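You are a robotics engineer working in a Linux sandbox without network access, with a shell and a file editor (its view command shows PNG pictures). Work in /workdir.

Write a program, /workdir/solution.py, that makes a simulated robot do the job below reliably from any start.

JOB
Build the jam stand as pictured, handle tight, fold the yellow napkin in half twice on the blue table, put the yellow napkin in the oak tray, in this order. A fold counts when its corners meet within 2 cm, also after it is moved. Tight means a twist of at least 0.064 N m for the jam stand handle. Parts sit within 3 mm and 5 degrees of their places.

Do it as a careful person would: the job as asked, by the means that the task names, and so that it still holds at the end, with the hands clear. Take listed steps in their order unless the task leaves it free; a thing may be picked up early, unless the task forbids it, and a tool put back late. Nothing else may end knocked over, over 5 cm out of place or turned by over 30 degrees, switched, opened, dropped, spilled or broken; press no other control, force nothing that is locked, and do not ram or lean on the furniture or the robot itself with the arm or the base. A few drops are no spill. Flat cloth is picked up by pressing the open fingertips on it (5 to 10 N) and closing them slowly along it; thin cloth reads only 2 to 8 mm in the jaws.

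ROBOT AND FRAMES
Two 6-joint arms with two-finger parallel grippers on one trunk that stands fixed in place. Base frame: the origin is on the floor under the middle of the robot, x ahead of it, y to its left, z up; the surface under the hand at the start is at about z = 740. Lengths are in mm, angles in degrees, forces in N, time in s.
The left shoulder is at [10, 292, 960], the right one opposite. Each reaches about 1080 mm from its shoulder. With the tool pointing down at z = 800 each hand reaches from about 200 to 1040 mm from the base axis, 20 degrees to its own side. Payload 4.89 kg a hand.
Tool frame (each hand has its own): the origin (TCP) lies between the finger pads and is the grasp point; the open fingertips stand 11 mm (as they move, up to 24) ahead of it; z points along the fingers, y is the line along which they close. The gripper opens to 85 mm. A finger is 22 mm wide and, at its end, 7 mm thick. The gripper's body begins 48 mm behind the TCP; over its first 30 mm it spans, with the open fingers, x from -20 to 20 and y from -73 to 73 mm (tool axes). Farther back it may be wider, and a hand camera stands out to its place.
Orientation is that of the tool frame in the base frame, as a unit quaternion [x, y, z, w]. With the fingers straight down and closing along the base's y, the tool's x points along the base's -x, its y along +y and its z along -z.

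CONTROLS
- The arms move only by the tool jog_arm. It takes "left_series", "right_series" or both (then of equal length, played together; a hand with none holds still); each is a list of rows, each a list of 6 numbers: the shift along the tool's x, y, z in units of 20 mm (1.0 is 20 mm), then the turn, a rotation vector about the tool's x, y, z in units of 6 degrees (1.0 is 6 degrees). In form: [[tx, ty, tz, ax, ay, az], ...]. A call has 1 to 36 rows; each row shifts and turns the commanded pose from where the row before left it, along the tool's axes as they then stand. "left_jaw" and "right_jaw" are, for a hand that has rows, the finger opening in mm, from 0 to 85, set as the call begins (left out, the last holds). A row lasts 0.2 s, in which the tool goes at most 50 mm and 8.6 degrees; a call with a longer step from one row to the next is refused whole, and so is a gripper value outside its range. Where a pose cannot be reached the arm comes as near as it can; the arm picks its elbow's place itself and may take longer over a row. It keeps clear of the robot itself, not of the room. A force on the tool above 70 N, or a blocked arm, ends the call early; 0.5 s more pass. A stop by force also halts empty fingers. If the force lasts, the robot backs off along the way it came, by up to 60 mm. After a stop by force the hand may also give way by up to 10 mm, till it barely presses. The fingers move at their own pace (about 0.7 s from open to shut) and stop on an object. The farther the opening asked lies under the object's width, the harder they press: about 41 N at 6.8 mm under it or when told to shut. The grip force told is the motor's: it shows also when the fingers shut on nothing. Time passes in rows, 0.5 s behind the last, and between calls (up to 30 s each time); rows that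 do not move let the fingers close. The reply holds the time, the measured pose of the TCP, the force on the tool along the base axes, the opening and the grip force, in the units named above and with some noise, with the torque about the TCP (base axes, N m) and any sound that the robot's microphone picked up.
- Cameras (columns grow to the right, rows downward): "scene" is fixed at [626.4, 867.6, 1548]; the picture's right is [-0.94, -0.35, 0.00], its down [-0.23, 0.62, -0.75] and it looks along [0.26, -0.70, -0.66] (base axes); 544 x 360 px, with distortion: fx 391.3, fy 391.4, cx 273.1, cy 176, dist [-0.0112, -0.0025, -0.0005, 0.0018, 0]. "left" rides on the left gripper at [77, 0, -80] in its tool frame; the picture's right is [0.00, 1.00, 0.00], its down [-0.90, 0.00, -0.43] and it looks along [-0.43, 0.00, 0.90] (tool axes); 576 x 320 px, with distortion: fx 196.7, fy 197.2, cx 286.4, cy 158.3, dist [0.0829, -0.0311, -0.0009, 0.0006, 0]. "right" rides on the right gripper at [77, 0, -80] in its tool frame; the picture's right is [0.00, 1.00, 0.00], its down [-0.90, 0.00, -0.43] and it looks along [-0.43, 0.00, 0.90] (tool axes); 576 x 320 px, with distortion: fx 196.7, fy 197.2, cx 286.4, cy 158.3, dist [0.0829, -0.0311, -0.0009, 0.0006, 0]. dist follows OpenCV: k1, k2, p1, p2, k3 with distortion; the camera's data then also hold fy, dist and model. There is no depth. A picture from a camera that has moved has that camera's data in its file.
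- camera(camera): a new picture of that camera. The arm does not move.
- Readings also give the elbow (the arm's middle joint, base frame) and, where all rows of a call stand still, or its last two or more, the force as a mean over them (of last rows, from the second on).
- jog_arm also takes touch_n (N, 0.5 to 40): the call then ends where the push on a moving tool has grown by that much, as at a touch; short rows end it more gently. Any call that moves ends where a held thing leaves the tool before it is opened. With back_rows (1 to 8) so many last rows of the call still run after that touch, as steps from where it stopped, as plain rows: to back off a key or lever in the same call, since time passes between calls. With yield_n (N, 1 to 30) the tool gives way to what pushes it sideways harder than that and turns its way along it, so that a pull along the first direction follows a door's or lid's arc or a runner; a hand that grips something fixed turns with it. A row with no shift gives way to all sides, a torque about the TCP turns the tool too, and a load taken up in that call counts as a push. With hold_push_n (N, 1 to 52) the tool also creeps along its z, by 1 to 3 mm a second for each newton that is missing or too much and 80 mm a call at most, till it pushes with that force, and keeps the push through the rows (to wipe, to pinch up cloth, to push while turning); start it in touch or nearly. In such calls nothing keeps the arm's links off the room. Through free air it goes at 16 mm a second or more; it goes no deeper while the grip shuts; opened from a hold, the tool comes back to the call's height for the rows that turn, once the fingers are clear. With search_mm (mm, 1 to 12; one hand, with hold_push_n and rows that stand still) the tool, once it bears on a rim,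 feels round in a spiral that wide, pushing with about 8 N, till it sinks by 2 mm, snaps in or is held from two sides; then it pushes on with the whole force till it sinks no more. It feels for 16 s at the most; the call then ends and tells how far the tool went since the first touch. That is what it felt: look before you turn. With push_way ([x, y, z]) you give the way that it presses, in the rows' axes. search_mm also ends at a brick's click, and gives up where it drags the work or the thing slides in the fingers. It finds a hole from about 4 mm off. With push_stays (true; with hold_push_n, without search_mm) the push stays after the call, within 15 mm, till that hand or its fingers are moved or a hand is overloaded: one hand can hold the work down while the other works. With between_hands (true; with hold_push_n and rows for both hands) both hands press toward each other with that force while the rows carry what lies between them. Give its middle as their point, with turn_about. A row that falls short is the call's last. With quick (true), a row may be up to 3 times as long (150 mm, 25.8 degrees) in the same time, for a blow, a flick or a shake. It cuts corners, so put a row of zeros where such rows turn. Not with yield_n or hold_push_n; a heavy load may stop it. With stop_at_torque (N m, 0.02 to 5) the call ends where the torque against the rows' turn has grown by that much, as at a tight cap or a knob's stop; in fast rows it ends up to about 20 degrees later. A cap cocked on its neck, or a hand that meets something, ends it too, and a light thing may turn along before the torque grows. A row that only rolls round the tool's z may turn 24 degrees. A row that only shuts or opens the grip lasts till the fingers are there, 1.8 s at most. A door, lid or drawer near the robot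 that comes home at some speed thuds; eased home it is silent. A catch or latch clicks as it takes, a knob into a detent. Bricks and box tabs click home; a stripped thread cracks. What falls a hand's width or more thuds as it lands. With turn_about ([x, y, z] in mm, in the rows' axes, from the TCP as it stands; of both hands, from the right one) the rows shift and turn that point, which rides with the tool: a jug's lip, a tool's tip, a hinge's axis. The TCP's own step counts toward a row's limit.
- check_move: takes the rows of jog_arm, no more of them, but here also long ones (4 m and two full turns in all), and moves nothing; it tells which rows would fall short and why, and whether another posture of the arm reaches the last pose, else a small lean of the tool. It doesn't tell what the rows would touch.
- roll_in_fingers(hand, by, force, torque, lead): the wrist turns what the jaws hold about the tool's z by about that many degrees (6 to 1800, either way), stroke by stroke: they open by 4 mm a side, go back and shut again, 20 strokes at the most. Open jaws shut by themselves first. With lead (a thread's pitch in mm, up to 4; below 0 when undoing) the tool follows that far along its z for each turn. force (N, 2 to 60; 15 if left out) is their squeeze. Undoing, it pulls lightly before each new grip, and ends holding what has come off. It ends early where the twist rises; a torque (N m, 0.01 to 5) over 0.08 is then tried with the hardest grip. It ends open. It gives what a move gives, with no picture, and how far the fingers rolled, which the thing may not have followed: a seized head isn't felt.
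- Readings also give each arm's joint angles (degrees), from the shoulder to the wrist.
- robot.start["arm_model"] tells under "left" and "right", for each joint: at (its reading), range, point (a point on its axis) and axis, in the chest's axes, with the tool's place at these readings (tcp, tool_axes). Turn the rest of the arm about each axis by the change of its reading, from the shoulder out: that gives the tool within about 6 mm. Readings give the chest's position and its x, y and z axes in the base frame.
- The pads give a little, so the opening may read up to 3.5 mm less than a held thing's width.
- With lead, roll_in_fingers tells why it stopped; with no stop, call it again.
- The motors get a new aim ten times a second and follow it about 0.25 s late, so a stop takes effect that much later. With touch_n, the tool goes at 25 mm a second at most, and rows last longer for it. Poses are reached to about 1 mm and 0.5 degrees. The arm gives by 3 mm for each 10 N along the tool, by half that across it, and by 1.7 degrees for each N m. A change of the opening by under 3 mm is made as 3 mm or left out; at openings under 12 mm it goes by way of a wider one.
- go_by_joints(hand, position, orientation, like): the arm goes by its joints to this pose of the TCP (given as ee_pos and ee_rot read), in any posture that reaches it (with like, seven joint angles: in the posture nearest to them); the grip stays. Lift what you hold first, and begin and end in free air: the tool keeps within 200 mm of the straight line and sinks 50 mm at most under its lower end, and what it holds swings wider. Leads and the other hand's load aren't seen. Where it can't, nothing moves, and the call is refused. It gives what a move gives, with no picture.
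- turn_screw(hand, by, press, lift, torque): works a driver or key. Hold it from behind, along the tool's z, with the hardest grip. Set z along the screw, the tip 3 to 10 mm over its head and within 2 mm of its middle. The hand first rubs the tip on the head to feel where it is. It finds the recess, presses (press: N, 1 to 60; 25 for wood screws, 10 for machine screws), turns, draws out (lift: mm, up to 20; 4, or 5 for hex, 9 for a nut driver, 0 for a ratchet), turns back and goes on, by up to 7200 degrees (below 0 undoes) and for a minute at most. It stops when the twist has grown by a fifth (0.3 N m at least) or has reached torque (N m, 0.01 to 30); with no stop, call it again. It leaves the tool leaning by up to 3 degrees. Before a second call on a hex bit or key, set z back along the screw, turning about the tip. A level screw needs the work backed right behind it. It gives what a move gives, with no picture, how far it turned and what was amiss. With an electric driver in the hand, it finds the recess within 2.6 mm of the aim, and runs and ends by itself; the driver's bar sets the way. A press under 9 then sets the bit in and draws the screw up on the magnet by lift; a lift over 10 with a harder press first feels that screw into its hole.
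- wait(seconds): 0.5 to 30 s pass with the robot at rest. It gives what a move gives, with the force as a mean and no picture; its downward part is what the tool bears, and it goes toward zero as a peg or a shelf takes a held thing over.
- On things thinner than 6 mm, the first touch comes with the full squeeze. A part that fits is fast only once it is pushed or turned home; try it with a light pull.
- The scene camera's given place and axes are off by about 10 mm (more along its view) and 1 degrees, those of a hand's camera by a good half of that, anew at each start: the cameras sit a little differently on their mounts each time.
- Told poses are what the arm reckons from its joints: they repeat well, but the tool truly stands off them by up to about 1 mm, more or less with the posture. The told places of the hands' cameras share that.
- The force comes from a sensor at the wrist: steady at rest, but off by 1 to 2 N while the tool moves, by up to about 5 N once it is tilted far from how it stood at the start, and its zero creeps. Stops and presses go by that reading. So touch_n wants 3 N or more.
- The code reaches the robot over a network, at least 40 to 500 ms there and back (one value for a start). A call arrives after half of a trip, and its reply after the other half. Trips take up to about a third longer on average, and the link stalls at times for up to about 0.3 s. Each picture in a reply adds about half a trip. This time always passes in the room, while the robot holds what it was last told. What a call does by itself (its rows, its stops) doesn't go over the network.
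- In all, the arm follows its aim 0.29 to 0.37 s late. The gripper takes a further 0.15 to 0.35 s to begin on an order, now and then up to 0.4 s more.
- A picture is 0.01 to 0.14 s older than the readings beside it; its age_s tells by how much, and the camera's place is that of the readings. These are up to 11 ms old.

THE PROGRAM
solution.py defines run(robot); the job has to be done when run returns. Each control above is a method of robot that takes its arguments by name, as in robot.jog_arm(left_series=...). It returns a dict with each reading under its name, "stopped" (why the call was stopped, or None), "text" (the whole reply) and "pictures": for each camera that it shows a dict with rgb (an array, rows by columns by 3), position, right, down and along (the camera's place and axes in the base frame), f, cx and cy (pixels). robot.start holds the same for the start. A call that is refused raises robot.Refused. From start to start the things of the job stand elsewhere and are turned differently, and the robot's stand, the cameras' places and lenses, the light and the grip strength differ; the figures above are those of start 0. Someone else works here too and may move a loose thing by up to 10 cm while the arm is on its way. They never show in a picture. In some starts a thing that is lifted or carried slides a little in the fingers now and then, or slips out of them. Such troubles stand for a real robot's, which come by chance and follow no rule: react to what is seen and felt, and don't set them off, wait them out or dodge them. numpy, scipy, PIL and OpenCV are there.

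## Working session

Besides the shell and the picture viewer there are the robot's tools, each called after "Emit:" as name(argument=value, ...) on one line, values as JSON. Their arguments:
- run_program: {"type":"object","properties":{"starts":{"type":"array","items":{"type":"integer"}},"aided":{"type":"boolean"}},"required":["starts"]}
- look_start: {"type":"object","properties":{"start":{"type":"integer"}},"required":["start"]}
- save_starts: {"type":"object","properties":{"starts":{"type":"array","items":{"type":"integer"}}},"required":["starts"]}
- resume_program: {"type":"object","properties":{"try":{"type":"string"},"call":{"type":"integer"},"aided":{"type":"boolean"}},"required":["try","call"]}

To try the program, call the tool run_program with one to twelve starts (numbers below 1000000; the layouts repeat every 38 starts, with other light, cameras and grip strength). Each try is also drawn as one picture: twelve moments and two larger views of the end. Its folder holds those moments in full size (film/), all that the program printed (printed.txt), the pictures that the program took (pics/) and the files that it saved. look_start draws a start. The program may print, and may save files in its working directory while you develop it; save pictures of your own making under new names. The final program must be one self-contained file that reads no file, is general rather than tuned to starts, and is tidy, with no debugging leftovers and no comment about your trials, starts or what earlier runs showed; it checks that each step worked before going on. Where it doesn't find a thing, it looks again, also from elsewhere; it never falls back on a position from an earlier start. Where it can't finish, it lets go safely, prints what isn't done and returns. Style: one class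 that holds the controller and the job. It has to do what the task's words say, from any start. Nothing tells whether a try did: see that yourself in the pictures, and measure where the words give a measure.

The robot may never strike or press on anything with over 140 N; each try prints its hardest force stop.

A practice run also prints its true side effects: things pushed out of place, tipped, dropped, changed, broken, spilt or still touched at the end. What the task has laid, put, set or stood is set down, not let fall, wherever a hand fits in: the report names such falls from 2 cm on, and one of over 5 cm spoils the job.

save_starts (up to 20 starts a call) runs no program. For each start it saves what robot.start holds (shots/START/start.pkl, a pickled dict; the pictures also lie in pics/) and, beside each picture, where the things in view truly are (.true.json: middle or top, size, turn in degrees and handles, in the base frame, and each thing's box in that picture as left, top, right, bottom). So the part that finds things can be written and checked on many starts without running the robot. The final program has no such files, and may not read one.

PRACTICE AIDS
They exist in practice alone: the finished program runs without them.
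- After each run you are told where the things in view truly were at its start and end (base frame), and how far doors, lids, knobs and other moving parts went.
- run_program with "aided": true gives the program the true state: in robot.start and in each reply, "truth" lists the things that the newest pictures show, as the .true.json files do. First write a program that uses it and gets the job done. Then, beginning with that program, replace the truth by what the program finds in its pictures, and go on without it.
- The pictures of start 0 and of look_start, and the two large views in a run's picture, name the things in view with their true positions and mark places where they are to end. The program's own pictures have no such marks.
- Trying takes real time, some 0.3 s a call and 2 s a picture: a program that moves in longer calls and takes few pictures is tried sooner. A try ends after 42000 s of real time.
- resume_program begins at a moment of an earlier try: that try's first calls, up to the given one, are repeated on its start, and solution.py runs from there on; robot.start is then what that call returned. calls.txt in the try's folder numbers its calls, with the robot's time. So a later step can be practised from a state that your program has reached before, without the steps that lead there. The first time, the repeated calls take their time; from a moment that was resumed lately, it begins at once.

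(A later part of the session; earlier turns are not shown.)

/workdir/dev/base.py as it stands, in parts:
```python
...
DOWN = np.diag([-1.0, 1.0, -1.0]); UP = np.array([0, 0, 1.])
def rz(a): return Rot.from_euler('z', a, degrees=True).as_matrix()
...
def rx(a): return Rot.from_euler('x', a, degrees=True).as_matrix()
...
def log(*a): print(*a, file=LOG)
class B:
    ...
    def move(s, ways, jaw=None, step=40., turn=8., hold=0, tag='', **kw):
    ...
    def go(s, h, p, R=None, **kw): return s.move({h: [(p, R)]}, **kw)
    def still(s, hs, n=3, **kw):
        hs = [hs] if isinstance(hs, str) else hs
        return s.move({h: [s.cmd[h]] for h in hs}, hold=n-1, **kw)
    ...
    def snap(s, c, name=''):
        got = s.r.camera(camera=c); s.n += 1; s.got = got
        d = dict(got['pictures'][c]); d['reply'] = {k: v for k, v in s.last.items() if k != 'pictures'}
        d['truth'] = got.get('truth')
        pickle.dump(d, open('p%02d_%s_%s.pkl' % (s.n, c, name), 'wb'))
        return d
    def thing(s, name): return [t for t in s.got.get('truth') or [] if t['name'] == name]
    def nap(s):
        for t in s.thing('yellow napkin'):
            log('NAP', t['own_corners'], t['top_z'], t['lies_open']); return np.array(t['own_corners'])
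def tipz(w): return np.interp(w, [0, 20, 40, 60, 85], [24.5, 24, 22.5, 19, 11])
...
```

```bash
cd /workdir && cat dev/base.py && cat dev/nap8.py && cat dev/e8.py && cat dev/res.sh dev/show.sh
```

```text
import numpy as np, cv2, pickle
from scipy.spatial.transform import Rotation as Rot
DOWN = np.diag([-1.0, 1.0, -1.0]); UP = np.array([0, 0, 1.])
def rz(a): return Rot.from_euler('z', a, degrees=True).as_matrix()
def ry(a): return Rot.from_euler('y', a, degrees=True).as_matrix()
def rx(a): return Rot.from_euler('x', a, degrees=True).as_matrix()
def rv(v, a): return Rot.from_rotvec(np.array(v, float)/np.linalg.norm(v)*a, degrees=True).as_matrix()
np.set_printoptions(precision=1, suppress=True, linewidth=200)
LOG = open('log.txt', 'w', buffering=1)
def log(*a): print(*a, file=LOG)
class B:
    def __init__(s, robot):
        s.r = robot; s.last = robot.start; s.got = robot.start; s.n = 0
        s.cmd = {h: s.aim(h) for h in ('left', 'right')}
    def pose(s, h):
        return np.array(s.last[h+'_ee_pos'], float), Rot.from_quat(s.last[h+'_ee_rot']).as_matrix()
    def aim(s, h):
        p, R = s.pose(h); f = R.T @ np.array(s.last[h+'_force'])
        if np.linalg.norm(f) < 3: f = f*0
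        return p - R @ (f*[.15, .15, .3]), R
    def move(s, ways, jaw=None, step=40., turn=8., hold=0, tag='', **kw):
        hs = list(ways); cur = {h: s.cmd[h] for h in hs}; rows = {h: [] for h in hs}
        for k in range(len(ways[hs[0]])):
            n = 1; seg = {}
            for h in hs:
                p, R = cur[h]; q, Q = ways[h][k]; q = np.array(q, float); Q = R if Q is None else Q
                w = Rot.from_matrix(R.T @ Q).as_rotvec(degrees=True); seg[h] = (q-p, w); cur[h] = (q, Q, R)
                n = max(n, int(np.ceil(max(np.linalg.norm(q-p)/step, np.linalg.norm(w)/turn) - 1e-6)))
            for h in hs:
                d, w = seg[h]; R = cur[h][2]; dR = Rot.from_rotvec(w/n, degrees=True).as_matrix(); cur[h] = cur[h][:2]
                for i in range(n):
                    rows[h].append([float(v) for v in np.r_[R.T@d/n/20, w/n/6]]); R = R@dR
        for h in hs: rows[h] += [[0.]*6]*hold
        for i in range(0, len(rows[hs[0]]), 36):
            a = {h+'_series': rows[h][i:i+36] for h in hs}
            if jaw is not None:
                for h in hs: a[h+'_jaw'] = jaw[h] if isinstance(jaw, dict) else jaw
            s.last = s.r.jog_arm(**a, **kw)
            if s.last['stopped']: break
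        for h in hs:
            p, R = s.aim(h); err = p - cur[h][0]; ang = np.degrees(Rot.from_matrix(R @ cur[h][1].T).magnitude())
            bad = s.last['stopped'] or 'hold_push_n' in kw or np.linalg.norm(err) > 3 or ang > 2
            s.cmd[h] = (p, R if ang > 1.5 else cur[h][1]) if bad else cur[h]
            s.say(h, '%s err %s %.1f' % (tag, err, ang))
        return s.last
    def go(s, h, p, R=None, **kw): return s.move({h: [(p, R)]}, **kw)
    def still(s, hs, n=3, **kw):
        hs = [hs] if isinstance(hs, str) else hs
        return s.move({h: [s.cmd[h]] for h in hs}, hold=n-1, **kw)
    def say(s, h, t=''):
        l = s.last
        log(h[0].upper(), t, 't', l['time_s'], l[h+'_ee_pos'], 'F', l.get(h+'_mean force', l[h+'_force']), 'T', l[h+'_torque'], 'w', l[h+'_width'], l[h+'_gripper_force'], (l['stopped'] or '').replace('\n', ' ')[:70], s.extra())
    def extra(s):
        return [x for x in s.last['text'].split('\n') if not x.startswith(('left_', 'right_', 'chest', 'time_s', 'left joints', 'right joints', 'stopped'))] or ''
    def snap(s, c, name=''):
        got = s.r.camera(camera=c); s.n += 1; s.got = got
        d = dict(got['pictures'][c]); d['reply'] = {k: v for k, v in s.last.items() if k != 'pictures'}
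        d['truth'] = got.get('truth')
        pickle.dump(d, open('p%02d_%s_%s.pkl' % (s.n, c, name), 'wb'))
        return d
    def thing(s, name): return [t for t in s.got.get('truth') or [] if t['name'] == name]
    def nap(s):
        for t in s.thing('yellow napkin'):
            log('NAP', t['own_corners'], t['top_z'], t['lies_open']); return np.array(t['own_corners'])
def tipz(w): return np.interp(w, [0, 20, 40, 60, 85], [24.5, 24, 22.5, 19, 11])
STARTS = {(554.7, 82.4): 0, (542.6, 140.2): 1, (706.5, 256.8): 2, (622.7, 186.1): 3, (577.7, 197.0): 4, (536.0, 163.5): 5, (610.4, 135.9): 6, (587.1, 142.1): 7, (551.0, 103.2): 8, (616.3, 210.7): 9, (545.3, 130.1): 10, (642.8, 183.2): 11, (550.8, 105.9): 12, (551.9, 98.2): 13, (540.4, 145.5): 14, (533.1, 172.2): 15, (674.0, 182.8): 16, (553.6, 86.8): 17, (615.3, 127.4): 18, (647.2, 140.7): 19, (551.6, 102.4): 20, (662.3, 221.1): 21, (554.8, 79.8): 22, (601.2, 160.9): 23, (542.6, 141.5): 24, (542.2, 142.6): 25, (537.6, 158.5): 26, (651.0, 225.2): 27, (591.9, 147.5): 28, (540.2, 149.1): 29, (531.4, 178.0): 30, (625.5, 185.0): 31, (606.2, 134.3): 32, (537.1, 162.5): 33, (639.0, 101.0): 34, (551.9, 95.0): 35, (580.5, 181.2): 36, (668.8, 233.5): 37, (535.7, 165.2): 38, (548.6, 116.7): 39}
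def which(robot):
    p = robot.start['left_ee_pos']; return STARTS[min(STARTS, key=lambda k: abs(k[0]-p[0]) + abs(k[1]-p[1]))]
HS = ['left', 'right']; SG = {'left': 1, 'right': -1}
def tcp(pt, R, w): return pt - R @ np.array([-11*np.clip(R[2, 0]*6, -1, 1), 0, tipz(w)]), R
def spread(c): return max(np.linalg.norm(a-b) for a in c for b in c)
def pinch(b, P, R, W, F, top=70):
    hs = list(P)
    b.move({h: [tcp(P[h] + top*UP, R[h], W), tcp(P[h] + 4*UP, R[h], W)] for h in hs}, jaw=W, step=30)
    b.still(hs, 4, hold_push_n=F, tag='press')
    b.still(hs, 4, jaw=0, hold_push_n=F, tag='pinch')
def res(b, name, yaw=0):
    b.pic = b.snap('left', name); c = b.nap(); d = (c - c[2]) @ rz(yaw)
    log('RES %-6s %3.0f  A%s B%s D%s top %d' % (name, spread(c), d[0, :2].round().astype(int), d[1, :2].round().astype(int), d[3, :2].round().astype(int), b.thing('yellow napkin')[0]['top_z'])); return c
def edge(d, p0, e, z):
    s = np.arange(-60, 80.); P = np.r_[p0[:2], z] + s[:, None]*e; v = P - d['position']; w = v @ d['along']
    u = (d['cx'] + d['f']*(v @ d['right'])/w).astype(int); r = (d['cy'] + d['f']*(v @ d['down'])/w).astype(int)
    c = d['rgb'][np.clip(r, 0, 319), np.clip(u, 0, 575)].astype(int); m = c[:, 0] > c[:, 2]
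    return s[np.argmin(m)]
def napkin(b, W2, F2, ol, prof, he, mode, d3=30, W3=44, F3=6, steps=4, t=0, frac=.5, pull=0, bias=0, lift=55):
    A, Bc, C, D = b.nap().astype(float)
    ex = (D-A+C-Bc); ex /= np.linalg.norm(ex); ey = np.cross(UP, ex); yaw = np.degrees(np.arctan2(ex[1], ex[0]))
    mid = (A+Bc+C+D)/4; half = np.linalg.norm(A+D-Bc-C)/4 - 16; L = np.linalg.norm(D+C-A-Bc)/4
    R0 = {h: rz(-SG[h]*90) @ DOWN for h in HS}
    b.move({h: [(np.array([780, 25 + SG[h]*220, 950]), R0[h])] for h in HS})
    pinch(b, {h: mid + SG[h]*half*ey for h in HS}, {h: rz(yaw) @ R0[h] for h in HS}, 30, 8)
    def at(h, c, z, a, t): return tcp(np.r_[c[:2], 741 + z] + SG[h]*half*rz(a)[:, 1], rz(a) @ ry(-t) @ R0[h], 0)
    def path(pts, **kw): b.move({h: [at(h, *x) for x in pts] for h in HS}, **kw)
    path([(mid, 20, yaw, 0), (mid, L + 5, yaw, 0), ([865, 25], L + 5, 0, 0)], step=20, hold=2)
    path([([795, 25], L - 35, 0, 9), ([695, 25], 50, 0, 36), ([640, 25], 12, 0, 45)], step=20)
    b.still(HS, 3, jaw=25)
    b.move({h: [(b.cmd[h][0] - 25*b.cmd[h][1][:, 2] + 10*UP, None), (b.cmd[h][0] + 100*UP, None)] for h in HS}, step=30)
    b.move({'left': [([760, 90, 870], DOWN)], 'right': [([600, -100, 870], ry(-25) @ DOWN)]})
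    A, Bc, C, D = res(b, 'fold1').astype(float)
    far = (A+Bc+C+D)/4; far[2] = 742; ey = (A+D-Bc-C)*[1, 1, 0]; L2 = np.linalg.norm(ey)/4; ey /= 4*L2; ex = np.cross(ey, UP); yaw = np.degrees(np.arctan2(ex[1], ex[0]))
    wid = far[0] - 630; far -= bias*ey
    off = {'left': ol, 'right': -wid + 16}; R0 = {'left': DOWN, 'right': ry(-25) @ DOWN}; hs = HS
    pinch(b, {h: far + off[h]*ex for h in hs}, {h: rz(yaw) @ R0[h] for h in hs}, W2, F2)
    off['right'] -= pull
    def at(h, y, z, t=0): return tcp(np.r_[far[:2], 742 + z] + off[h]*ex + y*ey, rz(yaw) @ rx(-t) @ R0[h], 0)
    def path(pts, **kw): b.move({h: [at(h, *x) for x in pts] for h in hs}, **kw)
    E = 115; Lh = L2 - W2/2 + 5
    way = {'A': [(-215, Lh + 20), (-195, Lh - 8), (-110, Lh - 20), (-10, he + 15), (0, he)],
           'B': [(-200, Lh + 20), (-160, Lh - 20), (-30, he + 25), (0, he)]}[prof]
    path([(0, 20), (0, Lh + 20), (E + way[0][0], Lh + 20)], step=20, hold=4); res(b, 'hang')
    path([(E + s, z) for s, z in way[1:]], step=20); res(b, 'laid2')
    crest = far - wid*frac*ex + E*ey; R = rz(yaw) @ DOWN
    b.still(hs, 3, jaw=16 if mode == 'wipe' else 30)
    if mode == 'slide':
        b.move({'right': [at('right', E, 80), ([560, -200, 950], DOWN)]}); res(b, 'fold2')
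        b.move({'left': [tcp(crest + 10*UP, R, 30)]}, step=15)
    else:
        path([(E + 15, 10), (E + 45, 10), (E + 55, 80)] if mode == 'wipe' else [(E, 80)], step=20)
        b.move({'right': [([560, -200, 950], DOWN)], 'left': [(crest + [60, 0, 90], DOWN)]}, jaw=W3); res(b, 'fold2')
        s = edge(b.pic, crest, ey, 750); log('RES edge at', s, 'from corners', ((crest + s*ey - b.nap().mean(0)) @ ey).round())
    tray = [t for t in b.r.start['truth'] if t['name'] == 'napkin tray'][0]
    tc = np.array(tray['top']); ta = (tray['yaw'] + 45) % 90 - 45; d = rz(ta)[:, 1]
    if mode in ('end', 'slide'):
        if mode == 'end': b.move({'left': [tcp(crest + 60*UP, R, W3), tcp(crest + (he - 4)*UP, R, W3)]}, step=20)
        b.still('left', 4, jaw=0, tag='pinch'); back = 0
    else:
        back = d3 - s if mode == 'wipe' else d3; R3 = rz(yaw) @ rx(-t) @ DOWN; P = crest + (W3/2 - back)*ey
        b.move({'left': [tcp(P + 60*UP, R3, W3), tcp(P + 8*UP, R3, W3)]}, step=20)
        b.still('left', 4, hold_push_n=F3, tag='press'); res(b, 'press')
        if steps:
            for k in range(steps):
                w = W3*(1 - (k + 1)/steps); p, Q = b.cmd['left']
                b.go('left', p - W3/steps/2*ey + (tipz(w) - tipz(w + W3/steps))*UP, Q, jaw=w if w > 1 else 0, step=12, hold=1, tag='close')
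            b.still('left', 2, tag='pinch')
        else: b.still('left', 4, jaw=0, hold_push_n=F3, tag='pinch'); back -= W3/2
    res(b, 'shut3'); crest = crest - back*ey; tc = tc + (.5 - frac)*wid*rz(ta)[:, 0]
    lean = np.degrees(np.arcsin(np.clip((np.hypot(*(tc + 50*d - [60, 420, 0])[:2]) - 880)/242, 0, .5))); Rt = rz(ta) @ ry(-lean) @ DOWN
    if lift < 100: way = [tcp(crest + (lift + 5)*UP + 45*ey, R, 0), tcp(tc - 100*d + lift*UP, Rt, 0), tcp(tc + 10*d + (lift - 10)*UP, Rt, 0)]
    else: way = [tcp(crest + lift*UP - 60*ey, R, 0), tcp(tc - 120*d + lift*UP, Rt, 0), tcp(tc - 60*d + 125*UP, Rt, 0), tcp(tc + 25*d + 35*UP, Rt, 0)]
    b.move({'left': [tcp(crest + 20*UP + 5*ey, R, 0)] + way + [tcp(tc + 50*d + 12*UP, Rt, 0)]}, step=20)
    res(b, 'laid3', ta)
    b.still('left', 3, jaw=20)
    b.move({'left': [tcp(tc + 80*d + 12*UP, Rt, 20), tcp(tc + 85*d + 70*UP, Rt, 20), (tc + [-60, 0, 130], ry(-10) @ DOWN)]}, step=20)
    b.still('left', 3, jaw=85); res(b, 'tray', ta)
def run(robot):
    b = B(robot)
    v = {0: (50, 20, -16, 'B', 12, 'wipe', 30, 44, 6, 4, 0), 1: (60, 20, -16, 'B', 12, 'wipe', 30, 44, 6, 0, 0), 3: (50, 20, -9, 'B', 12, 'wipe', 35, 50, 6, 4, 6),
         4: (60, 25, -9, 'B', 8, 'wipe', 25, 40, 10, 1, 5), 6: (50, 30, -16, 'A', 12, 'wipe', 40, 56, 10, 0, 5), 7: (70, 20, -12, 'B', 12, 'stand', 18, 60, 4, 4, 4),
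         8: (50, 20, -25, 'B', 12, 'end', 0, 36, 0, 0, 0, .15), 9: (60, 15, -12, 'B', 12, 'slide'), 11: (50, 15, -9, 'A', 12, 'wipe', 30, 44, 3, 4, 8, .3),
         12: (60, 20, -12, 'B', 12, 'wipe', 45, 60, 6, 5, 4, .5, -3, 0, 190), 13: (40, 20, -6, 'B', 12, 'wipe', 30, 44, 6, 4, 5, .12), 16: (60, 20, -12, 'B', 12, 'wipe', 20, 36, 6, 3, 6, .5, 0, 4)}[which(robot)]
    log('VAR', v); napkin(b, *v)
#!/bin/bash
for d in $(ls -d runs/$1_start* | sort -t t -k3 -n); do echo "== ${d#*start} $(grep VAR $d/log.txt) w: $(grep pinch $d/log.txt | sed 's/.* w \([0-9.]*\) .*/\1/' | tr '\n' ' ')"; grep -E "^RES" $d/log.txt | grep -vE "RES (fold1|press|laid2|laid3)" | cut -c5-90;  grep -E "reach|blocked|stopped" $d/log.txt | sed 's/ F \[.*w [0-9.]* [0-9.]*//' | cut -c1-60,110-170 | head -2; done
#!/bin/bash
# compact log
grep -E "^(L|R|VAR|rho|socket|   T|RES|NAP)" $1 | sed -e 's/hand): the force.*//' -e 's/\.0\([],]\)/\1/g' -e "s/'//g" -e 's/{name: //' -e 's/centre: //' -e 's/foot_top_z/z/' -e 's/stopped in row/stop/' -e 's/ T \[[^]]*\]//' -e 's/the right tool went since the first touch/went/' -e 's/jam stand //' | awk '!/^   T/ || !seen[$0]++' | cut -c1-${2:-200}
```

```bash
cd /workdir && bash dev/res.sh 011; cat dev/mont.py dev/sheet.py dev/crop.py; ls runs/011_start0
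```

```text
== 0 VAR (50, 20, -16, 'B', 12, 'wipe', 30, 44, 6, 4, 0) w: 2.4 2.4 6.0 2.1 9.9 
hang    21  A[ 3 20] B[-6 18] D[ 0 21] top 934
fold2   17  A[7 2] B[-4 -3] D[ 7 10] top 760
edge at 34.0 from corners 185.0
shut3   17  A[7 2] B[-4 -3] D[ 7 10] top 784
tray    44  A[-15 -31] B[-26 -33] D[-14 -25] top 765
== 1 VAR (60, 20, -16, 'B', 12, 'wipe', 30, 44, 6, 0, 0) w: 2.0 2.0 4.0 2.4 1.6 
hang    19  A[-12  11] B[-1  7] D[-5 13] top 940
fold2   17  A[-5 -6] B[-2 -4] D[2 9] top 762
edge at 75.0 from corners 182.0
shut3   16  A[ -9 -13] B[ -6 -11] D[-3  2] top 767
tray    60  A[-32 -46] B[-32 -47] D[-29 -39] top 771
== 3 VAR (50, 20, -9, 'B', 12, 'wipe', 35, 50, 6, 4, 6) w: 2.4 1.9 6.0 3.6 1.9 
hang   102  A[-72  71] B[-88  16] D[ 1 19] top 933
fold2  116  A[-74  16] B[-107  -40] D[1 1] top 770
edge at 36.0 from corners 186.0
shut3  120  A[-76  17] B[-113  -39] D[-2 -2] top 774
tray   153  A[-118  -89] B[-123  -67] D[-26 -32] top 807
== 4 VAR (60, 25, -9, 'B', 8, 'wipe', 25, 40, 10, 1, 5) w: 2.4 2.4 6.5 4.1 9.2 
hang    46  A[-38  18] B[-1  8] D[-3 15] top 932
fold2   46  A[-31 -34] B[-6 -9] D[-3 -2] top 766
edge at 44.0 from corners 182.0
shut3   48  A[-31 -36] B[-6 -9] D[-3 -2] top 766
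tray    65  A[-42 -49] B[-17 -24] D[-17 -30] top 767
== 6 VAR (50, 30, -16, 'A', 12, 'wipe', 40, 56, 10, 0, 5) w: 2.0 2.5 3.9 7.6 1.7 
hang    24  A[12  7] B[0 4] D[10 22] top 935
fold2   23  A[ 7 -4] B[-3 -3] D[14 12] top 770
edge at 61.0 from corners 201.0
shut3   24  A[  6 -20] B[ -8 -16] D[13 -5] top 784
tray    35  A[-18  -5] B[-31  -2] D[-7 -2] top 797
== 7 VAR (70, 20, -12, 'B', 12, 'stand', 18, 60, 4, 4, 4) w: 2.3 2.0 3.9 3.1 2.7 
hang    45  A[-36  19] B[-1  8] D[-40  20] top 934
fold2   60  A[-45  26] B[-1  2] D[-50  33] top 781
edge at 26.0 from corners 158.0
shut3   58  A[-45  22] B[0 2] D[-50  29] top 787
tray    36  A[-30  14] B[-2 -3] D[-32  17] top 792
== 8 VAR (50, 20, -25, 'B', 12, 'end', 0, 36, 0, 0, 0, 0.15) w: 2.0 2.0 2.0 5.2 2.4 
hang    51  A[-21  30] B[-41  -1] D[-17  29] top 936
fold2   46  A[-30 -13] B[-37 -28] D[-27  -3] top 775
edge at 8.0 from corners 160.0
shut3   41  A[-30 -11] B[-34 -22] D[-30  -5] top 776
tray    39  A[ -7 -15] B[ -7 -24] D[ -8 -17] top 792
== 9 VAR (60, 15, -12, 'B', 12, 'slide') w: 1.9 1.9 4.9 3.0 2.7 
hang    46  A[-32  26] B[-2  4] D[-5 30] top 940
fold2   65  A[-33 -21] B[-2  1] D[-6 38] top 773
shut3   66  A[-31 -24] B[-2  0] D[-7 37] top 788
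tray    57  A[-43 -32] B[-4 -6] D[-6  9] top 770
== 11 VAR (50, 15, -9, 'A', 12, 'wipe', 30, 44, 3, 4, 8, 0.3) w: 2.0 2.3 2.9 2.3 9.9 
hang    29  A[ 2 15] B[-1 12] D[ 5 28] top 939
fold2   24  A[ -7 -11] B[-4 -5] D[ 2 11] top 765
edge at 22.0 from corners 168.0
shut3   24  A[ -9 -14] B[-5 -5] D[1 8] top 771
tray    39  A[-11 -38] B[ -4 -12] D[ -8 -16] top 766
== 12 VAR (60, 20, -12, 'B', 12, 'wipe', 45, 60, 6, 5, 4, 0.5, -3, 0, 190) w: 2.6 1.9 6.7 3.2 0.0 
hang    28  A[-6 20] B[-16   2] D[-3 27] top 937
fold2   18  A[-13   7] B[-15  -2] D[-8 15] top 766
edge at -60.0 from corners 30.0
shut3   19  A[-12   9] B[-14   0] D[-8 17] top 766
tray    18  A[-10  10] B[-14   2] D[-4 17] top 766
== 13 VAR (40, 20, -6, 'B', 12, 'wipe', 30, 44, 6, 4, 5, 0.12) w: 2.4 2.4 3.6 2.4 2.0 
hang    61  A[-40  26] B[-52  17] D[ 7 18] top 937
fold2   57  A[-39 -19] B[-47 -28] D[-4 10] top 765
edge at 32.0 from corners 195.0
shut3   57  A[-43 -19] B[-50 -27] D[-7  9] top 763
tray    47  A[ -5 -42] B[-13 -43] D[ -3 -12] top 803
L close err [ 0.1 -0.8  0.1] 0.3 t 65.4 [780.9, 149.2, 765.8omman 
== 16 VAR (60, 20, -12, 'B', 12, 'wipe', 20, 36, 6, 3, 6, 0.5, 0, 4) w: 2.4 2.4 10.9 10.5 2.0 
hang   198  A[-157  119] B[-153  -20] D[-5  4] top 927
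fold2  186  A[-170   75] B[-165  -73] D[-10   5] top 785
edge at 26.0 from corners 162.0
shut3  186  A[-170   76] B[-165  -72] D[-10   6] top 784
tray   206  A[-201  -47] B[-165  -88] D[ -8 -33] top 796
import sys, pickle, numpy as np, cv2
from PIL import Image
def rd(f):
    if f.endswith('.pkl'): return pickle.load(open(f,'rb'))['rgb']
    return np.array(Image.open(f).convert('RGB'))
def mont(ims, out, cols=2, scale=1.5, labels=None):
    ims=[cv2.resize(np.ascontiguousarray(i),None,fx=scale,fy=scale,interpolation=cv2.INTER_CUBIC) if scale!=1 else i.copy() for i in ims]
    H=max(i.shape[0] for i in ims); W=max(i.shape[1] for i in ims)
    rows=-(-len(ims)//cols); c=np.zeros((rows*H,cols*W,3),np.uint8)
    for k,i in enumerate(ims):
        if i.ndim==2: i=np.dstack([i]*3)
        if labels: i=np.ascontiguousarray(i); cv2.putText(i,labels[k],(3,14),0,0.45,(255,255,0),1)
        c[k//cols*H:k//cols*H+i.shape[0],k%cols*W:k%cols*W+i.shape[1]]=i
    Image.fromarray(c).save(out)
if __name__=='__main__':
    out,cols,scale=sys.argv[1],int(sys.argv[2]),float(sys.argv[3])
    mont([rd(f) for f in sys.argv[4:]],out,cols,scale,[f.split('/')[-1][:-4] for f in sys.argv[4:]])
import pickle, numpy as np, cv2, sys
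from PIL import Image
def load(s): return pickle.load(open(f'/workdir/shots/{s}/start.pkl','rb'))
if __name__=='__main__':
    for k in range(5):
        ims=[]
        for s in range(k*9,min(k*9+9,40)):
            im=load(s)['pictures']['scene']['rgb'].copy()
            cv2.putText(im,str(s),(5,25),0,0.9,(255,0,0),2); ims.append(im)
        while len(ims)<9: ims.append(np.zeros_like(ims[0]))
        Image.fromarray(np.vstack([np.hstack(ims[i*3:i*3+3]) for i in range(3)])).save(f'/workdir/view/sheet{k}.png')
import sys, pickle, numpy as np, cv2
sys.path.insert(0,'dev'); from mont import mont
def proj(d,P):
    v=np.array(P,float)-d['position']; z=v@d['along']; return np.array([d['cx']+d['f']*(v@d['right'])/z, d['cy']+d['f']*(v@d['down'])/z]), z
def crop(f,P,half=150,n=300):
    d=pickle.load(open(f,'rb')); c,z=proj(d,P); s=n/(2*half*d['f']/z)
    return cv2.warpAffine(d['rgb'],np.array([[s,0,n/2-s*c[0]],[0,s,n/2-s*c[1]]]),(n,n),flags=cv2.INTER_CUBIC)
calls.txt
film
film.png
log.txt
p01_left_fold1.pkl
p02_left_hang.pkl
p03_left_laid2.pkl
p04_left_fold2.pkl
p05_left_press.pkl
p06_left_shut3.pkl
p07_left_laid3.pkl
p08_left_tray.pkl
pics
printed.txt
solution.py
```

```bash
cd /workdir && python3 dev/mont.py view/a.png 3 1.0 runs/011_start0/p0[1-8]*.pkl runs/011_start3/p0[1-4]*.pkl
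```

```text
(no output)
```

View /workdir/view/a.png

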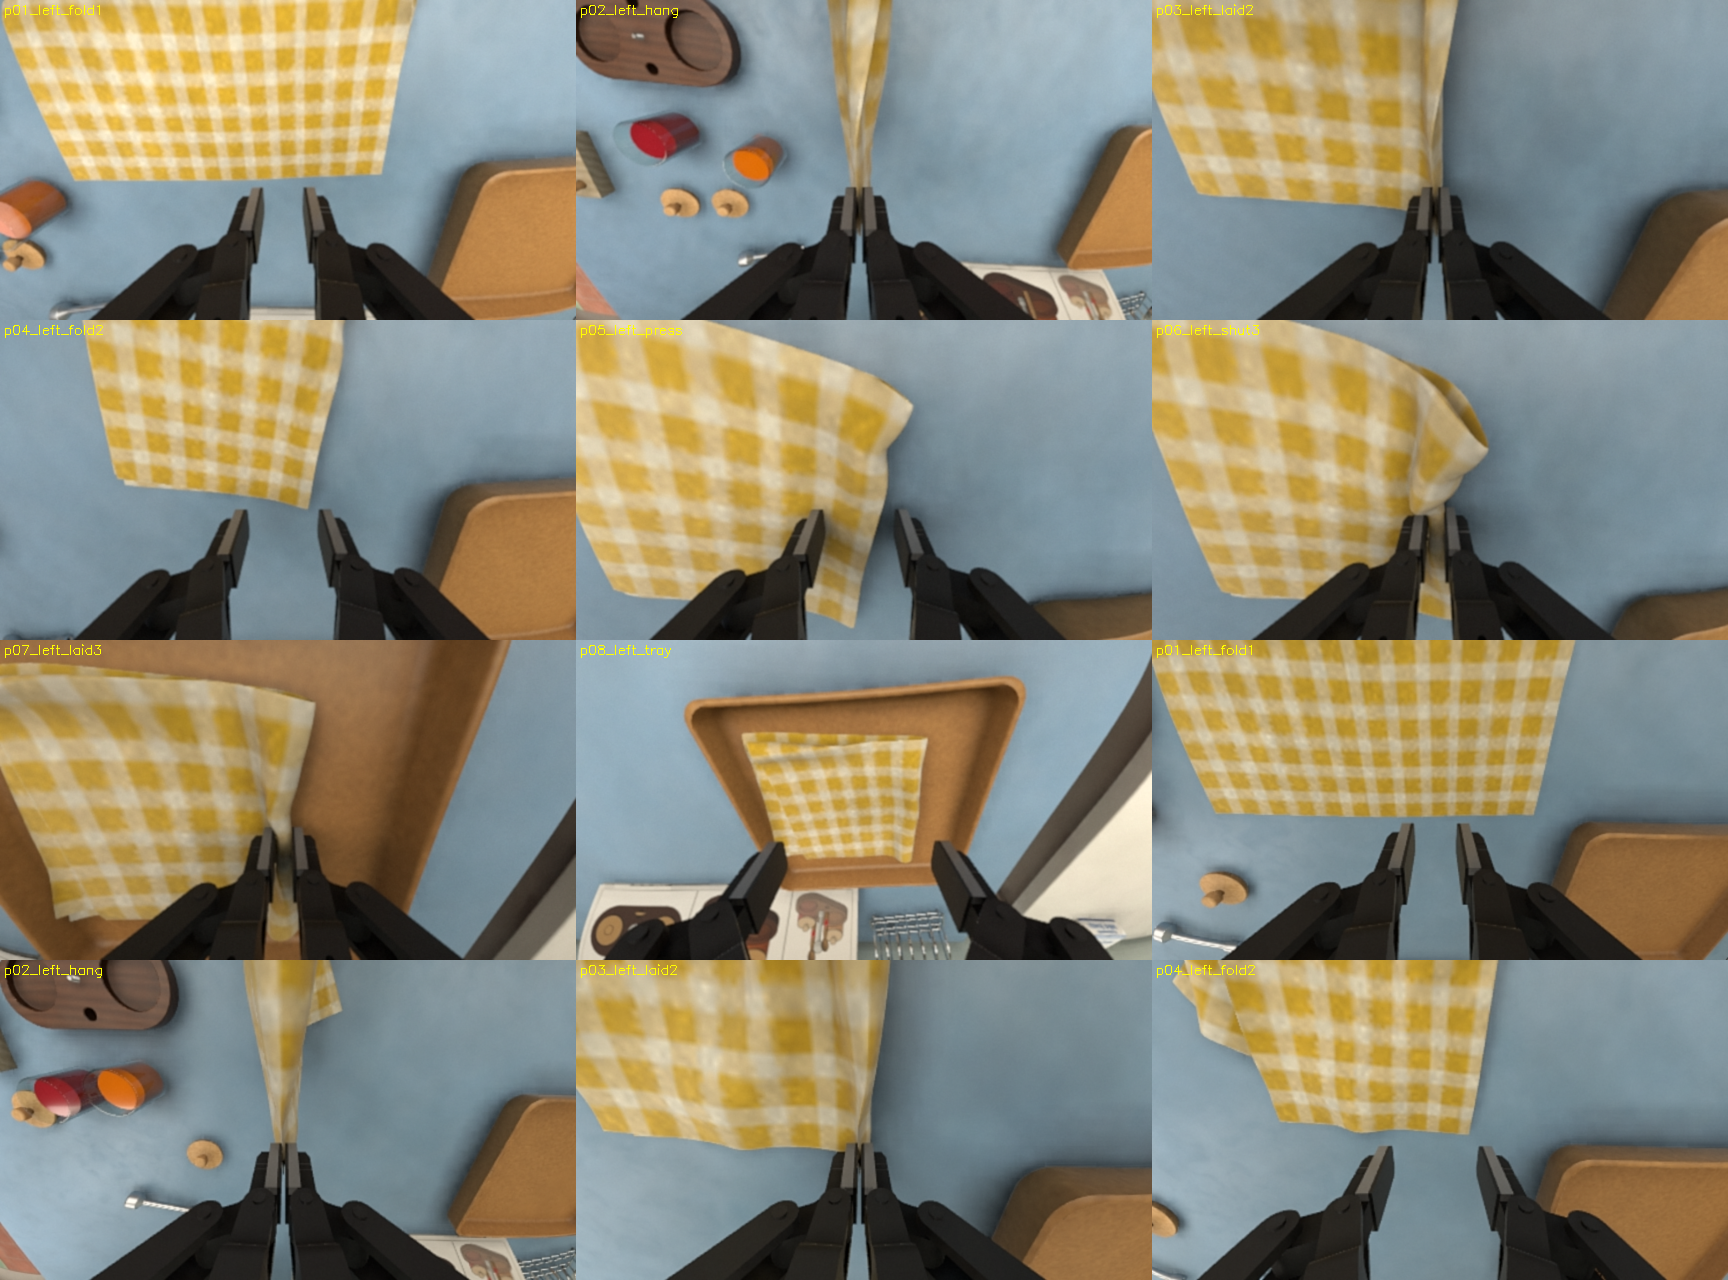

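View /workdir/runs/011_start0/film.png

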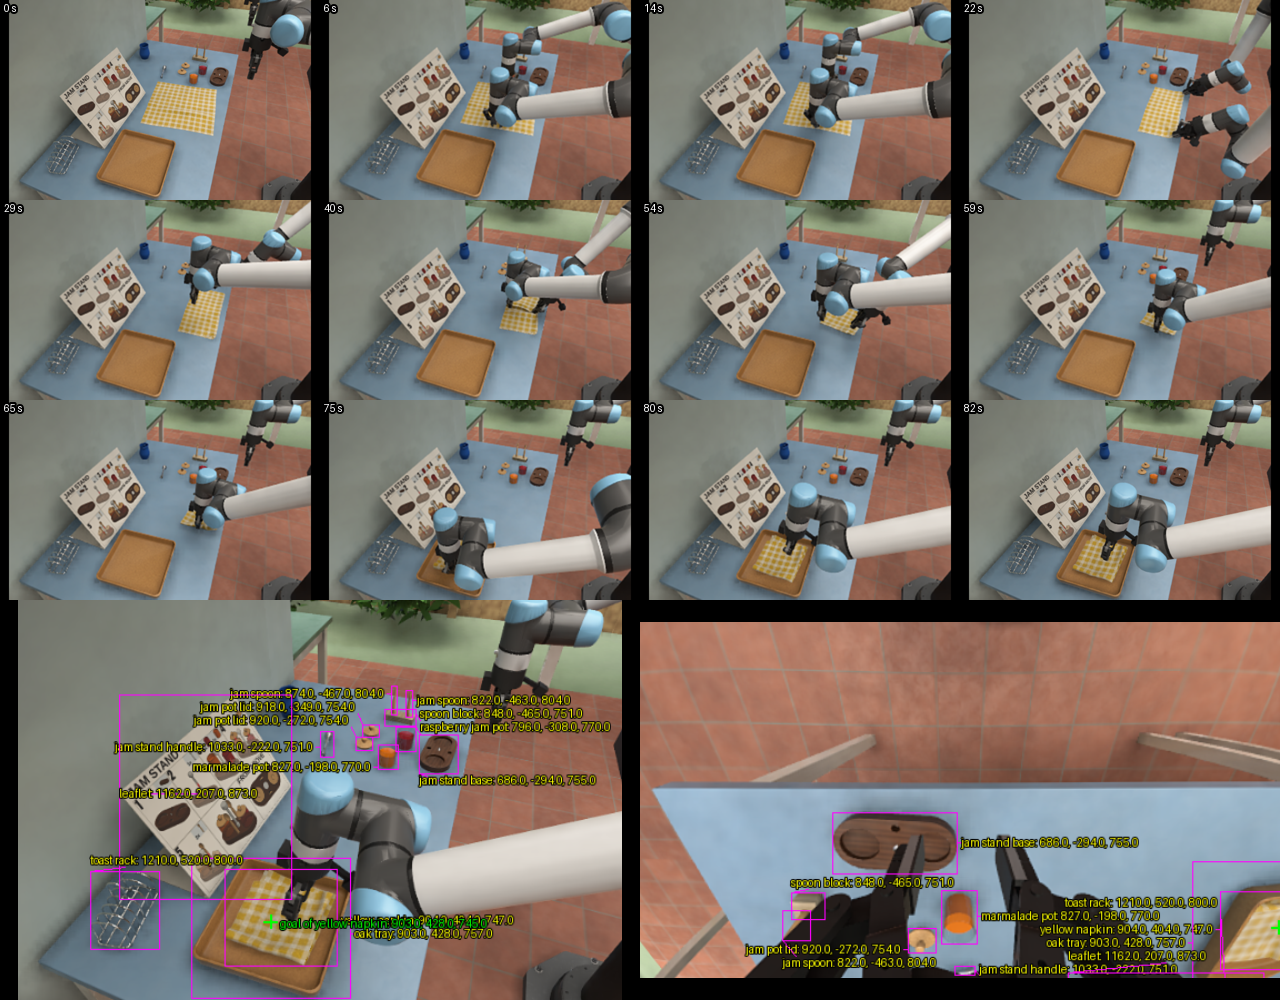

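```bash
cd /workdir && for s in 0 11 4 6 9 7; do echo == $s; grep -E "^RES|^NAP" runs/011_start$s/log.txt | grep -A1 -B0 -E "NAP" | grep -vE "^--" | cut -c1-150 | tail -12; done; python3 -c "import mujoco" 2>&1 | tail -1
```

```text
== 0
NAP [[783.0, -10.0, 741.0], [772.0, -15.0, 741.0], [776.0, -12.0, 743.0], [783.0, -2.0, 741.0]] 760.0 0.26
RES fold2   17  A[7 2] B[-4 -3] D[ 7 10] top 760
NAP [[783.0, -10.0, 741.0], [772.0, -15.0, 741.0], [776.0, -12.0, 743.0], [783.0, -2.0, 741.0]] 760.0 0.26
RES edge at 34.0 from corners 185.0
NAP [[783.0, -10.0, 741.0], [772.0, -15.0, 741.0], [776.0, -13.0, 743.0], [783.0, -2.0, 741.0]] 762.0 0.26
RES press   17  A[7 3] B[-4 -2] D[ 7 11] top 762
NAP [[787.0, -13.0, 741.0], [776.0, -18.0, 741.0], [780.0, -15.0, 743.0], [787.0, -5.0, 741.0]] 784.0 0.24
RES shut3   17  A[7 2] B[-4 -3] D[ 7 10] top 784
NAP [[989.0, 312.0, 753.0], [978.0, 310.0, 759.0], [996.0, 332.0, 747.0], [989.0, 318.0, 746.0]] 773.0 0.25
RES laid3   31  A[ -8 -20] B[-19 -21] D[ -8 -14] top 773
NAP [[989.0, 312.0, 753.0], [978.0, 310.0, 759.0], [1002.0, 344.0, 746.0], [989.0, 318.0, 746.0]] 765.0 0.27
RES tray    44  A[-15 -31] B[-26 -33] D[-14 -25] top 765
== 11
NAP [[784.0, -15.0, 741.0], [787.0, -9.0, 743.0], [791.0, -4.0, 743.0], [793.0, 7.0, 741.0]] 765.0 0.25
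RES fold2   24  A[ -7 -11] B[-4 -5] D[ 2 11] top 765
NAP [[784.0, -15.0, 741.0], [787.0, -9.0, 743.0], [791.0, -4.0, 743.0], [793.0, 7.0, 741.0]] 765.0 0.25
RES edge at 22.0 from corners 168.0
NAP [[784.0, -15.0, 741.0], [787.0, -9.0, 743.0], [791.0, -4.0, 743.0], [793.0, 7.0, 741.0]] 765.0 0.25
RES press   24  A[ -7 -11] B[-4 -5] D[ 2 11] top 765
NAP [[780.0, -22.0, 741.0], [784.0, -13.0, 743.0], [789.0, -8.0, 743.0], [790.0, 0.0, 741.0]] 771.0 0.24
RES shut3   24  A[ -9 -14] B[-5 -5] D[1 8] top 771
NAP [[963.0, 286.0, 746.0], [966.0, 313.0, 747.0], [968.0, 321.0, 747.0], [963.0, 307.0, 746.0]] 781.0 0.26
RES laid3   35  A[ -9 -34] B[-3 -8] D[ -7 -13] top 781
NAP [[963.0, 285.0, 746.0], [966.0, 312.0, 747.0], [969.0, 324.0, 747.0], [963.0, 307.0, 746.0]] 766.0 0.28
RES tray    39  A[-11 -38] B[ -4 -12] D[ -8 -16] top 766
== 4
NAP [[773.0, -21.0, 741.0], [798.0, 4.0, 741.0], [804.0, 13.0, 742.0], [801.0, 11.0, 741.0]] 766.0 0.27
RES fold2   46  A[-31 -34] B[-6 -9] D[-3 -2] top 766
NAP [[773.0, -21.0, 741.0], [798.0, 4.0, 741.0], [804.0, 13.0, 742.0], [801.0, 11.0, 741.0]] 766.0 0.27
RES edge at 44.0 from corners 182.0
NAP [[773.0, -21.0, 741.0], [798.0, 4.0, 741.0], [804.0, 13.0, 742.0], [801.0, 11.0, 741.0]] 767.0 0.27
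RES press   46  A[-31 -34] B[-6 -9] D[-3 -2] top 767
NAP [[775.0, -20.0, 741.0], [800.0, 7.0, 741.0], [806.0, 16.0, 742.0], [803.0, 14.0, 741.0]] 766.0 0.26
RES shut3   48  A[-31 -36] B[-6 -9] D[-3 -2] top 766
NAP [[828.0, 294.0, 756.0], [852.0, 321.0, 746.0], [867.0, 342.0, 746.0], [851.0, 315.0, 746.0]] 783.0 0.25
RES laid3   63  A[-42 -45] B[-16 -20] D[-18 -26] top 783
NAP [[828.0, 294.0, 755.0], [851.0, 321.0, 746.0], [866.0, 346.0, 746.0], [851.0, 315.0, 746.0]] 767.0 0.28
RES tray    65  A[-42 -49] B[-17 -24] D[-17 -30] top 767
== 6
NAP [[768.0, -4.0, 741.0], [758.0, -3.0, 742.0], [761.0, 0.0, 742.0], [775.0, 12.0, 741.0]] 770.0 0.26
RES fold2   23  A[ 7 -4] B[-3 -3] D[14 12] top 770
NAP [[768.0, -4.0, 741.0], [758.0, -3.0, 742.0], [761.0, 0.0, 742.0], [775.0, 12.0, 741.0]] 770.0 0.26
RES edge at 61.0 from corners 201.0
NAP [[768.0, -4.0, 741.0], [758.0, -3.0, 742.0], [761.0, 0.0, 742.0], [775.0, 12.0, 741.0]] 771.0 0.26
RES press   23  A[ 7 -4] B[-3 -3] D[14 12] top 771
NAP [[764.0, 5.0, 741.0], [750.0, 9.0, 742.0], [758.0, 25.0, 743.0], [771.0, 20.0, 741.0]] 784.0 0.25
RES shut3   24  A[  6 -20] B[ -8 -16] D[13 -5] top 784
NAP [[918.0, 290.0, 785.0], [905.0, 290.0, 778.0], [934.0, 300.0, 763.0], [928.0, 296.0, 772.0]] 797.0 0.23
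RES laid3   34  A[-18  -5] B[-31  -2] D[-7 -2] top 797
NAP [[918.0, 290.0, 785.0], [905.0, 290.0, 778.0], [934.0, 300.0, 762.0], [928.0, 296.0, 772.0]] 797.0 0.24
RES tray    35  A[-18  -5] B[-31  -2] D[-7 -2] top 797
== 9
NAP [[770.0, -41.0, 741.0], [800.0, -63.0, 760.0], [802.0, -67.0, 761.0], [797.0, -37.0, 770.0]] 940.0 0.07
RES hang    46  A[-32  26] B[-2  4] D[-5 30] top 940
NAP [[776.0, -30.0, 741.0], [806.0, -7.0, 741.0], [808.0, -7.0, 742.0], [801.0, 29.0, 741.0]] 783.0 0.24
RES laid2   64  A[-32 -23] B[-2  0] D[-7 36] top 783
NAP [[775.0, -31.0, 741.0], [806.0, -9.0, 741.0], [808.0, -10.0, 742.0], [802.0, 28.0, 741.0]] 773.0 0.26
RES fold2   65  A[-33 -21] B[-2  1] D[-6 38] top 773
NAP [[778.0, -28.0, 741.0], [807.0, -4.0, 741.0], [809.0, -4.0, 741.0], [802.0, 33.0, 741.0]] 788.0 0.24
RES shut3   66  A[-31 -24] B[-2  0] D[-7 37] top 788
NAP [[967.0, 335.0, 760.0], [993.0, 374.0, 746.0], [996.0, 377.0, 746.0], [985.0, 387.0, 746.0]] 780.0 0.25
RES laid3   57  A[-43 -28] B[-4 -2] D[-6 13] top 780
NAP [[966.0, 335.0, 759.0], [992.0, 374.0, 746.0], [994.0, 381.0, 747.0], [985.0, 387.0, 746.0]] 770.0 0.27
RES tray    57  A[-43 -32] B[-4 -6] D[-6  9] top 770
== 7
NAP [[760.0, 18.0, 741.0], [804.0, -6.0, 741.0], [805.0, -8.0, 742.0], [755.0, 25.0, 740.0]] 781.0 0.27
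RES fold2   60  A[-45  26] B[-1  2] D[-50  33] top 781
NAP [[760.0, 18.0, 741.0], [804.0, -6.0, 741.0], [805.0, -8.0, 742.0], [755.0, 25.0, 740.0]] 781.0 0.27
RES edge at 26.0 from corners 158.0
NAP [[760.0, 18.0, 741.0], [804.0, -6.0, 741.0], [805.0, -8.0, 742.0], [755.0, 25.0, 740.0]] 781.0 0.27
RES press   60  A[-45  26] B[-1  2] D[-50  33] top 781
NAP [[764.0, -1.0, 741.0], [809.0, -21.0, 741.0], [809.0, -23.0, 741.0], [759.0, 6.0, 740.0]] 787.0 0.25
RES shut3   58  A[-45  22] B[0 2] D[-50  29] top 787
NAP [[945.0, 323.0, 746.0], [973.0, 301.0, 746.0], [974.0, 301.0, 747.0], [943.0, 326.0, 745.0]] 799.0 0.24
RES laid3   40  A[-29  23] B[-1  0] D[-31  26] top 799
NAP [[945.0, 324.0, 746.0], [973.0, 308.0, 746.0], [975.0, 311.0, 747.0], [943.0, 327.0, 745.0]] 792.0 0.28
RES tray    36  A[-30  14] B[-2 -3] D[-32  17] top 792
```

```bash
cd /workdir && cut -c1-110 runs/011_start0/calls.txt
```

```text
1 3.4 s jog_arm
2 6.0 s jog_arm
3 7.6 s jog_arm
4 14.1 s jog_arm
5 18.1 s jog_arm
6 22.3 s jog_arm
7 24.1 s jog_arm
8 25.9 s jog_arm
9 29.4 s jog_arm
10 29.5 s camera
11 32.0 s jog_arm
12 33.7 s jog_arm
13 40.1 s jog_arm
14 44.7 s jog_arm
15 44.9 s camera
16 48.6 s jog_arm
17 48.8 s camera
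18 51.6 s jog_arm
19 53.8 s jog_arm
20 56.8 s jog_arm
21 57.0 s camera
22 59.2 s jog_arm
23 60.9 s jog_arm
24 61.0 s camera
25 62.3 s jog_arm
26 63.5 s jog_arm
27 65.4 s jog_arm
28 67.3 s jog_arm
29 68.5 s jog_arm
30 68.7 s camera
31 74.8 s jog_arm
32 75.0 s camera
33 76.9 s jog_arm
34 79.9 s jog_arm
35 82.1 s jog_arm
36 82.3 s camera
```

```bash
cd /workdir && cat > dev/nap9.py <<'EOF'
HS = ['left', 'right']; SG = {'left': 1, 'right': -1}
def tcp(pt, R, w): return pt - R @ np.array([-11*np.clip(R[2, 0]*6, -1, 1), 0, tipz(w)]), R
def spread(c): return max(np.linalg.norm(a-b) for a in c for b in c)
def res(b, name, yaw=0, cam='left'):
    b.pic = b.snap(cam, name); c = b.nap()
    if c is None: log('RES', name, 'not seen'); return
    d = (c - c[2]) @ rz(yaw)
    log('RES %-6s %3.0f  C%s A%s B%s D%s top %d' % (name, spread(c), c[2].round().astype(int), d[0].round().astype(int), d[1].round().astype(int), d[3].round().astype(int), b.thing('yellow napkin')[0]['top_z'])); return c
def look(p, at, roll=0):
    """tool pose whose camera stands at p and looks at `at`, upright picture"""
    a = np.array(at, float) - p; a /= np.linalg.norm(a); r = np.cross(a, UP); r /= np.linalg.norm(r); d = np.cross(a, r)
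    Ct = np.array([[0, 1, 0], [-.9, 0, -.43], [-.43, 0, .9]]).T; Ct /= np.linalg.norm(Ct, axis=0)
    R = np.c_[r, d, a] @ Ct.T
    return np.array(p, float) - R @ [77, 0, -80], R
def gather(b, P, yaw, W, F, steps, keep=0, t=0, h='left'):
    """closing along tool y; keep=+1: the +y finger stays"""
    R = rz(yaw) @ rx(t) @ DOWN; e = rz(yaw)[:, 1]
    b.move({h: [tcp(P + 60*UP, R, W), tcp(P + 6*UP, R, W)]}, jaw=W, step=25)
    b.still(h, 4, hold_push_n=F, tag='press')
    for k in range(steps):
        w = W*(1 - (k + 1)/steps); p, Q = b.cmd[h]
        if keep: b.go(h, p + keep*W/steps/2*e + (tipz(w) - tipz(w + W/steps))*UP, Q, jaw=w if w > 1 else 0, step=12, hold=1, tag='close')
        else: b.still(h, 1, jaw=w if w > 1 else 0, hold_push_n=F, tag='close')
    b.still(h, 2, tag='pinch')
EOF
cat > dev/e9.py <<'EOF'
def run(robot):
    b = B(robot); c = res(b, 'start').mean(0); c[2] = 742
    b.move({'right': [look([640, -150, 830], [760, 10, 750])]})
    e = rz(45)[:, 1]
    gather(b, c + 45*e, 45, 48, 8, 6); res(b, 'shut', cam='right')
    b.go('left', b.cmd['left'][0] + 70*UP, step=15); res(b, 'up', cam='right')
EOF
cat dev/base.py dev/nap9.py dev/e9.py > solution.py
```

```text
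(no output)
```

Emit:
resume_program(try="011_start0", call=21, aided=true)

```text
start 0: the program ran to its end; ended at 79 s after 14 calls; force stops 1, the hardest at 135 N; side effects: tea napkin is still touched; picture: runs/012_start0/film.png
truly, at the start (base frame, mm): jam stand base middle [686.0, -294.0, 755.0], turned -94.0 degrees; marmalade pot middle [827.0, -198.0, 770.0], turned -97.0 degrees; jam pot lid middle [920.0, -272.0, 754.0], turned -82.0 degrees; raspberry jam pot middle [796.0, -308.0, 770.0], turned -99.0 degrees; jam pot lid middle [918.0, -349.0, 754.0], turned -91.0 degrees; jam spoon middle [822.0, -463.0, 804.0], turned -94.0 degrees; jam spoon middle [874.0, -467.0, 804.0], turned -94.0 degrees; jam stand handle middle [1033.0, -222.0, 751.0], turned -166.0 degrees; yellow napkin middle [835.0, 25.0, 741.0], its own corners [[637.0, 177.0, 741.0], [679.0, -172.0, 741.0], [1034.0, -129.0, 741.0], [991.0, 221.0, 741.0]], 99% lying open; blue table top [960.0, 20.0, 740.0], turned -90.0 degrees; napkin tray top [903.0, 428.0, 745.0], turned -87.0 degrees; spoon block middle [848.0, -465.0, 751.0], turned -94.0 degrees
truly, at the end (base frame, mm): marmalade pot middle [827.0, -198.0, 770.0], turned -97.0 degrees; jam pot lid middle [920.0, -272.0, 754.0], turned -82.0 degrees; jam pot lid middle [918.0, -349.0, 754.0], turned -91.0 degrees; jam spoon middle [874.0, -467.0, 804.0], turned -94.0 degrees; jam stand handle middle [1033.0, -222.0, 751.0], turned -166.0 degrees; yellow napkin middle [713.0, 76.0, 753.0], its own corners [[777.0, -5.0, 741.0], [767.0, -11.0, 741.0], [756.0, 9.0, 793.0], [776.0, 3.0, 741.0]], 23% lying open; blue table top [960.0, 20.0, 740.0], turned -90.0 degrees; napkin tray top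 [903.0, 428.0, 745.0], turned -87.0 degrees; spoon block middle [848.0, -465.0, 751.0], turned -94.0 degrees; oak tray middle [903.0, 428.0, 757.0], turned -87.0 degrees; leaflet middle [1162.0, 207.0, 873.0], turned -92.0 degrees
```

```bash
cd /workdir; bash dev/show.sh runs/012_start0/log.txt; python3 dev/mont.py view/a.png 3 1.0 runs/012_start0/p0*.pkl
```

```text
NAP [[783, -10, 741], [772, -15, 741], [776, -12, 743], [783, -2, 741]] 760.0 0.26
RES start   17  C[776 -12 743] A[ 7  2 -2] B[-4 -3 -2] D[ 7 10 -2] top 760
R  err [-19.3 -11.2  23. ] 19.1 t 61.8 [670.7, -94.1, 782.5] F [-4.4, -1.5, 7.2] w 44.1 0.0 stop 19 (right 
L  err [ 0.1 -0.1  0.6] 0.1 t 64.4 [746.8, 22, 769.7] F [-0.3, -0.2, 0.2] w 48.0 0.0  [stops so far: 1, the hardest at 135 N]
L press err [ 0.8 -0.3 -8.6] 0.3 t 66.0 [747.2, 21.8, 763.5] F [-0.92, 0.41, 5.16] w 48.9 2.9  [stops so far: 1, the hardest at 135 N]
L close err [ 0.7 -0.2  2.2] 0.6 t 67.4 [748.1, 21.5, 765.2] F [0.1, -0.3, 8.5] w 39.6 2.2  [stops so far: 1, the hardest at 135 N]
L close err [ 0.1 -0.3  0.3] 0.8 t 69.3 [748.3, 21.2, 766.1] F [0.9, -0.2, 10.6] w 30.0 2.2  [stops so far: 1, the hardest at 135 N]
L close err [0.2 0.6 0.9] 0.6 t 70.7 [748.6, 21.6, 766.5] F [1.5, -1.8, 8.8] w 21.6 1.6  [stops so far: 1, the hardest at 135 N]
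L close err [-0.3 -0.2  0.8] 0.7 t 72.1 [748.3, 21.6, 766.8] F [1.5, -0.6, 7.1] w 14.1 1.9  [stops so far: 1, the hardest at 135 N]
L close err [ 0.3 -0.1 -0.6] 0.4 t 73.5 [748.5, 21.5, 766.8] F [1.1, -0.6, 9] w 6.9 2.6  [stops so far: 1, the hardest at 135 N]
L close err [-0.2 -0.1 -0. ] 0.5 t 74.9 [748.3, 21.4, 766.7] F [1.2, -0.5, 8.7] w 2.1 33.7  [stops so far: 1, the hardest at 135 N]
L pinch err [-0.1  0.   0. ] 0.5 t 76.1 [748.3, 21.4, 766.7] F [1.33, -0.77, 8.73] w 2.1 33.6  [stops so far: 1, the hardest at 135 N]
NAP [[769, 4, 741], [760, -1, 741], [762, 2, 742], [771, 10, 740]] 775.0 0.23
RES shut    16  C[762   2 742] A[ 7  2 -1] B[-2 -3 -1] D[ 9  8 -2] top 775
L  err [-1.3  0.7 -1.5] 0.3 t 78.2 [746.8, 22.2, 832.6] F [0, 0.3, -0.4] w 1.5 33.5  [stops so far: 1, the hardest at 135 N]
NAP [[777, -5, 741], [767, -11, 741], [756, 9, 793], [776, 3, 741]] 822.0 0.23
RES up      58  C[756   9 793] A[ 21 -14 -52] B[ 11 -20 -52] D[ 20  -6 -52] top 822
```

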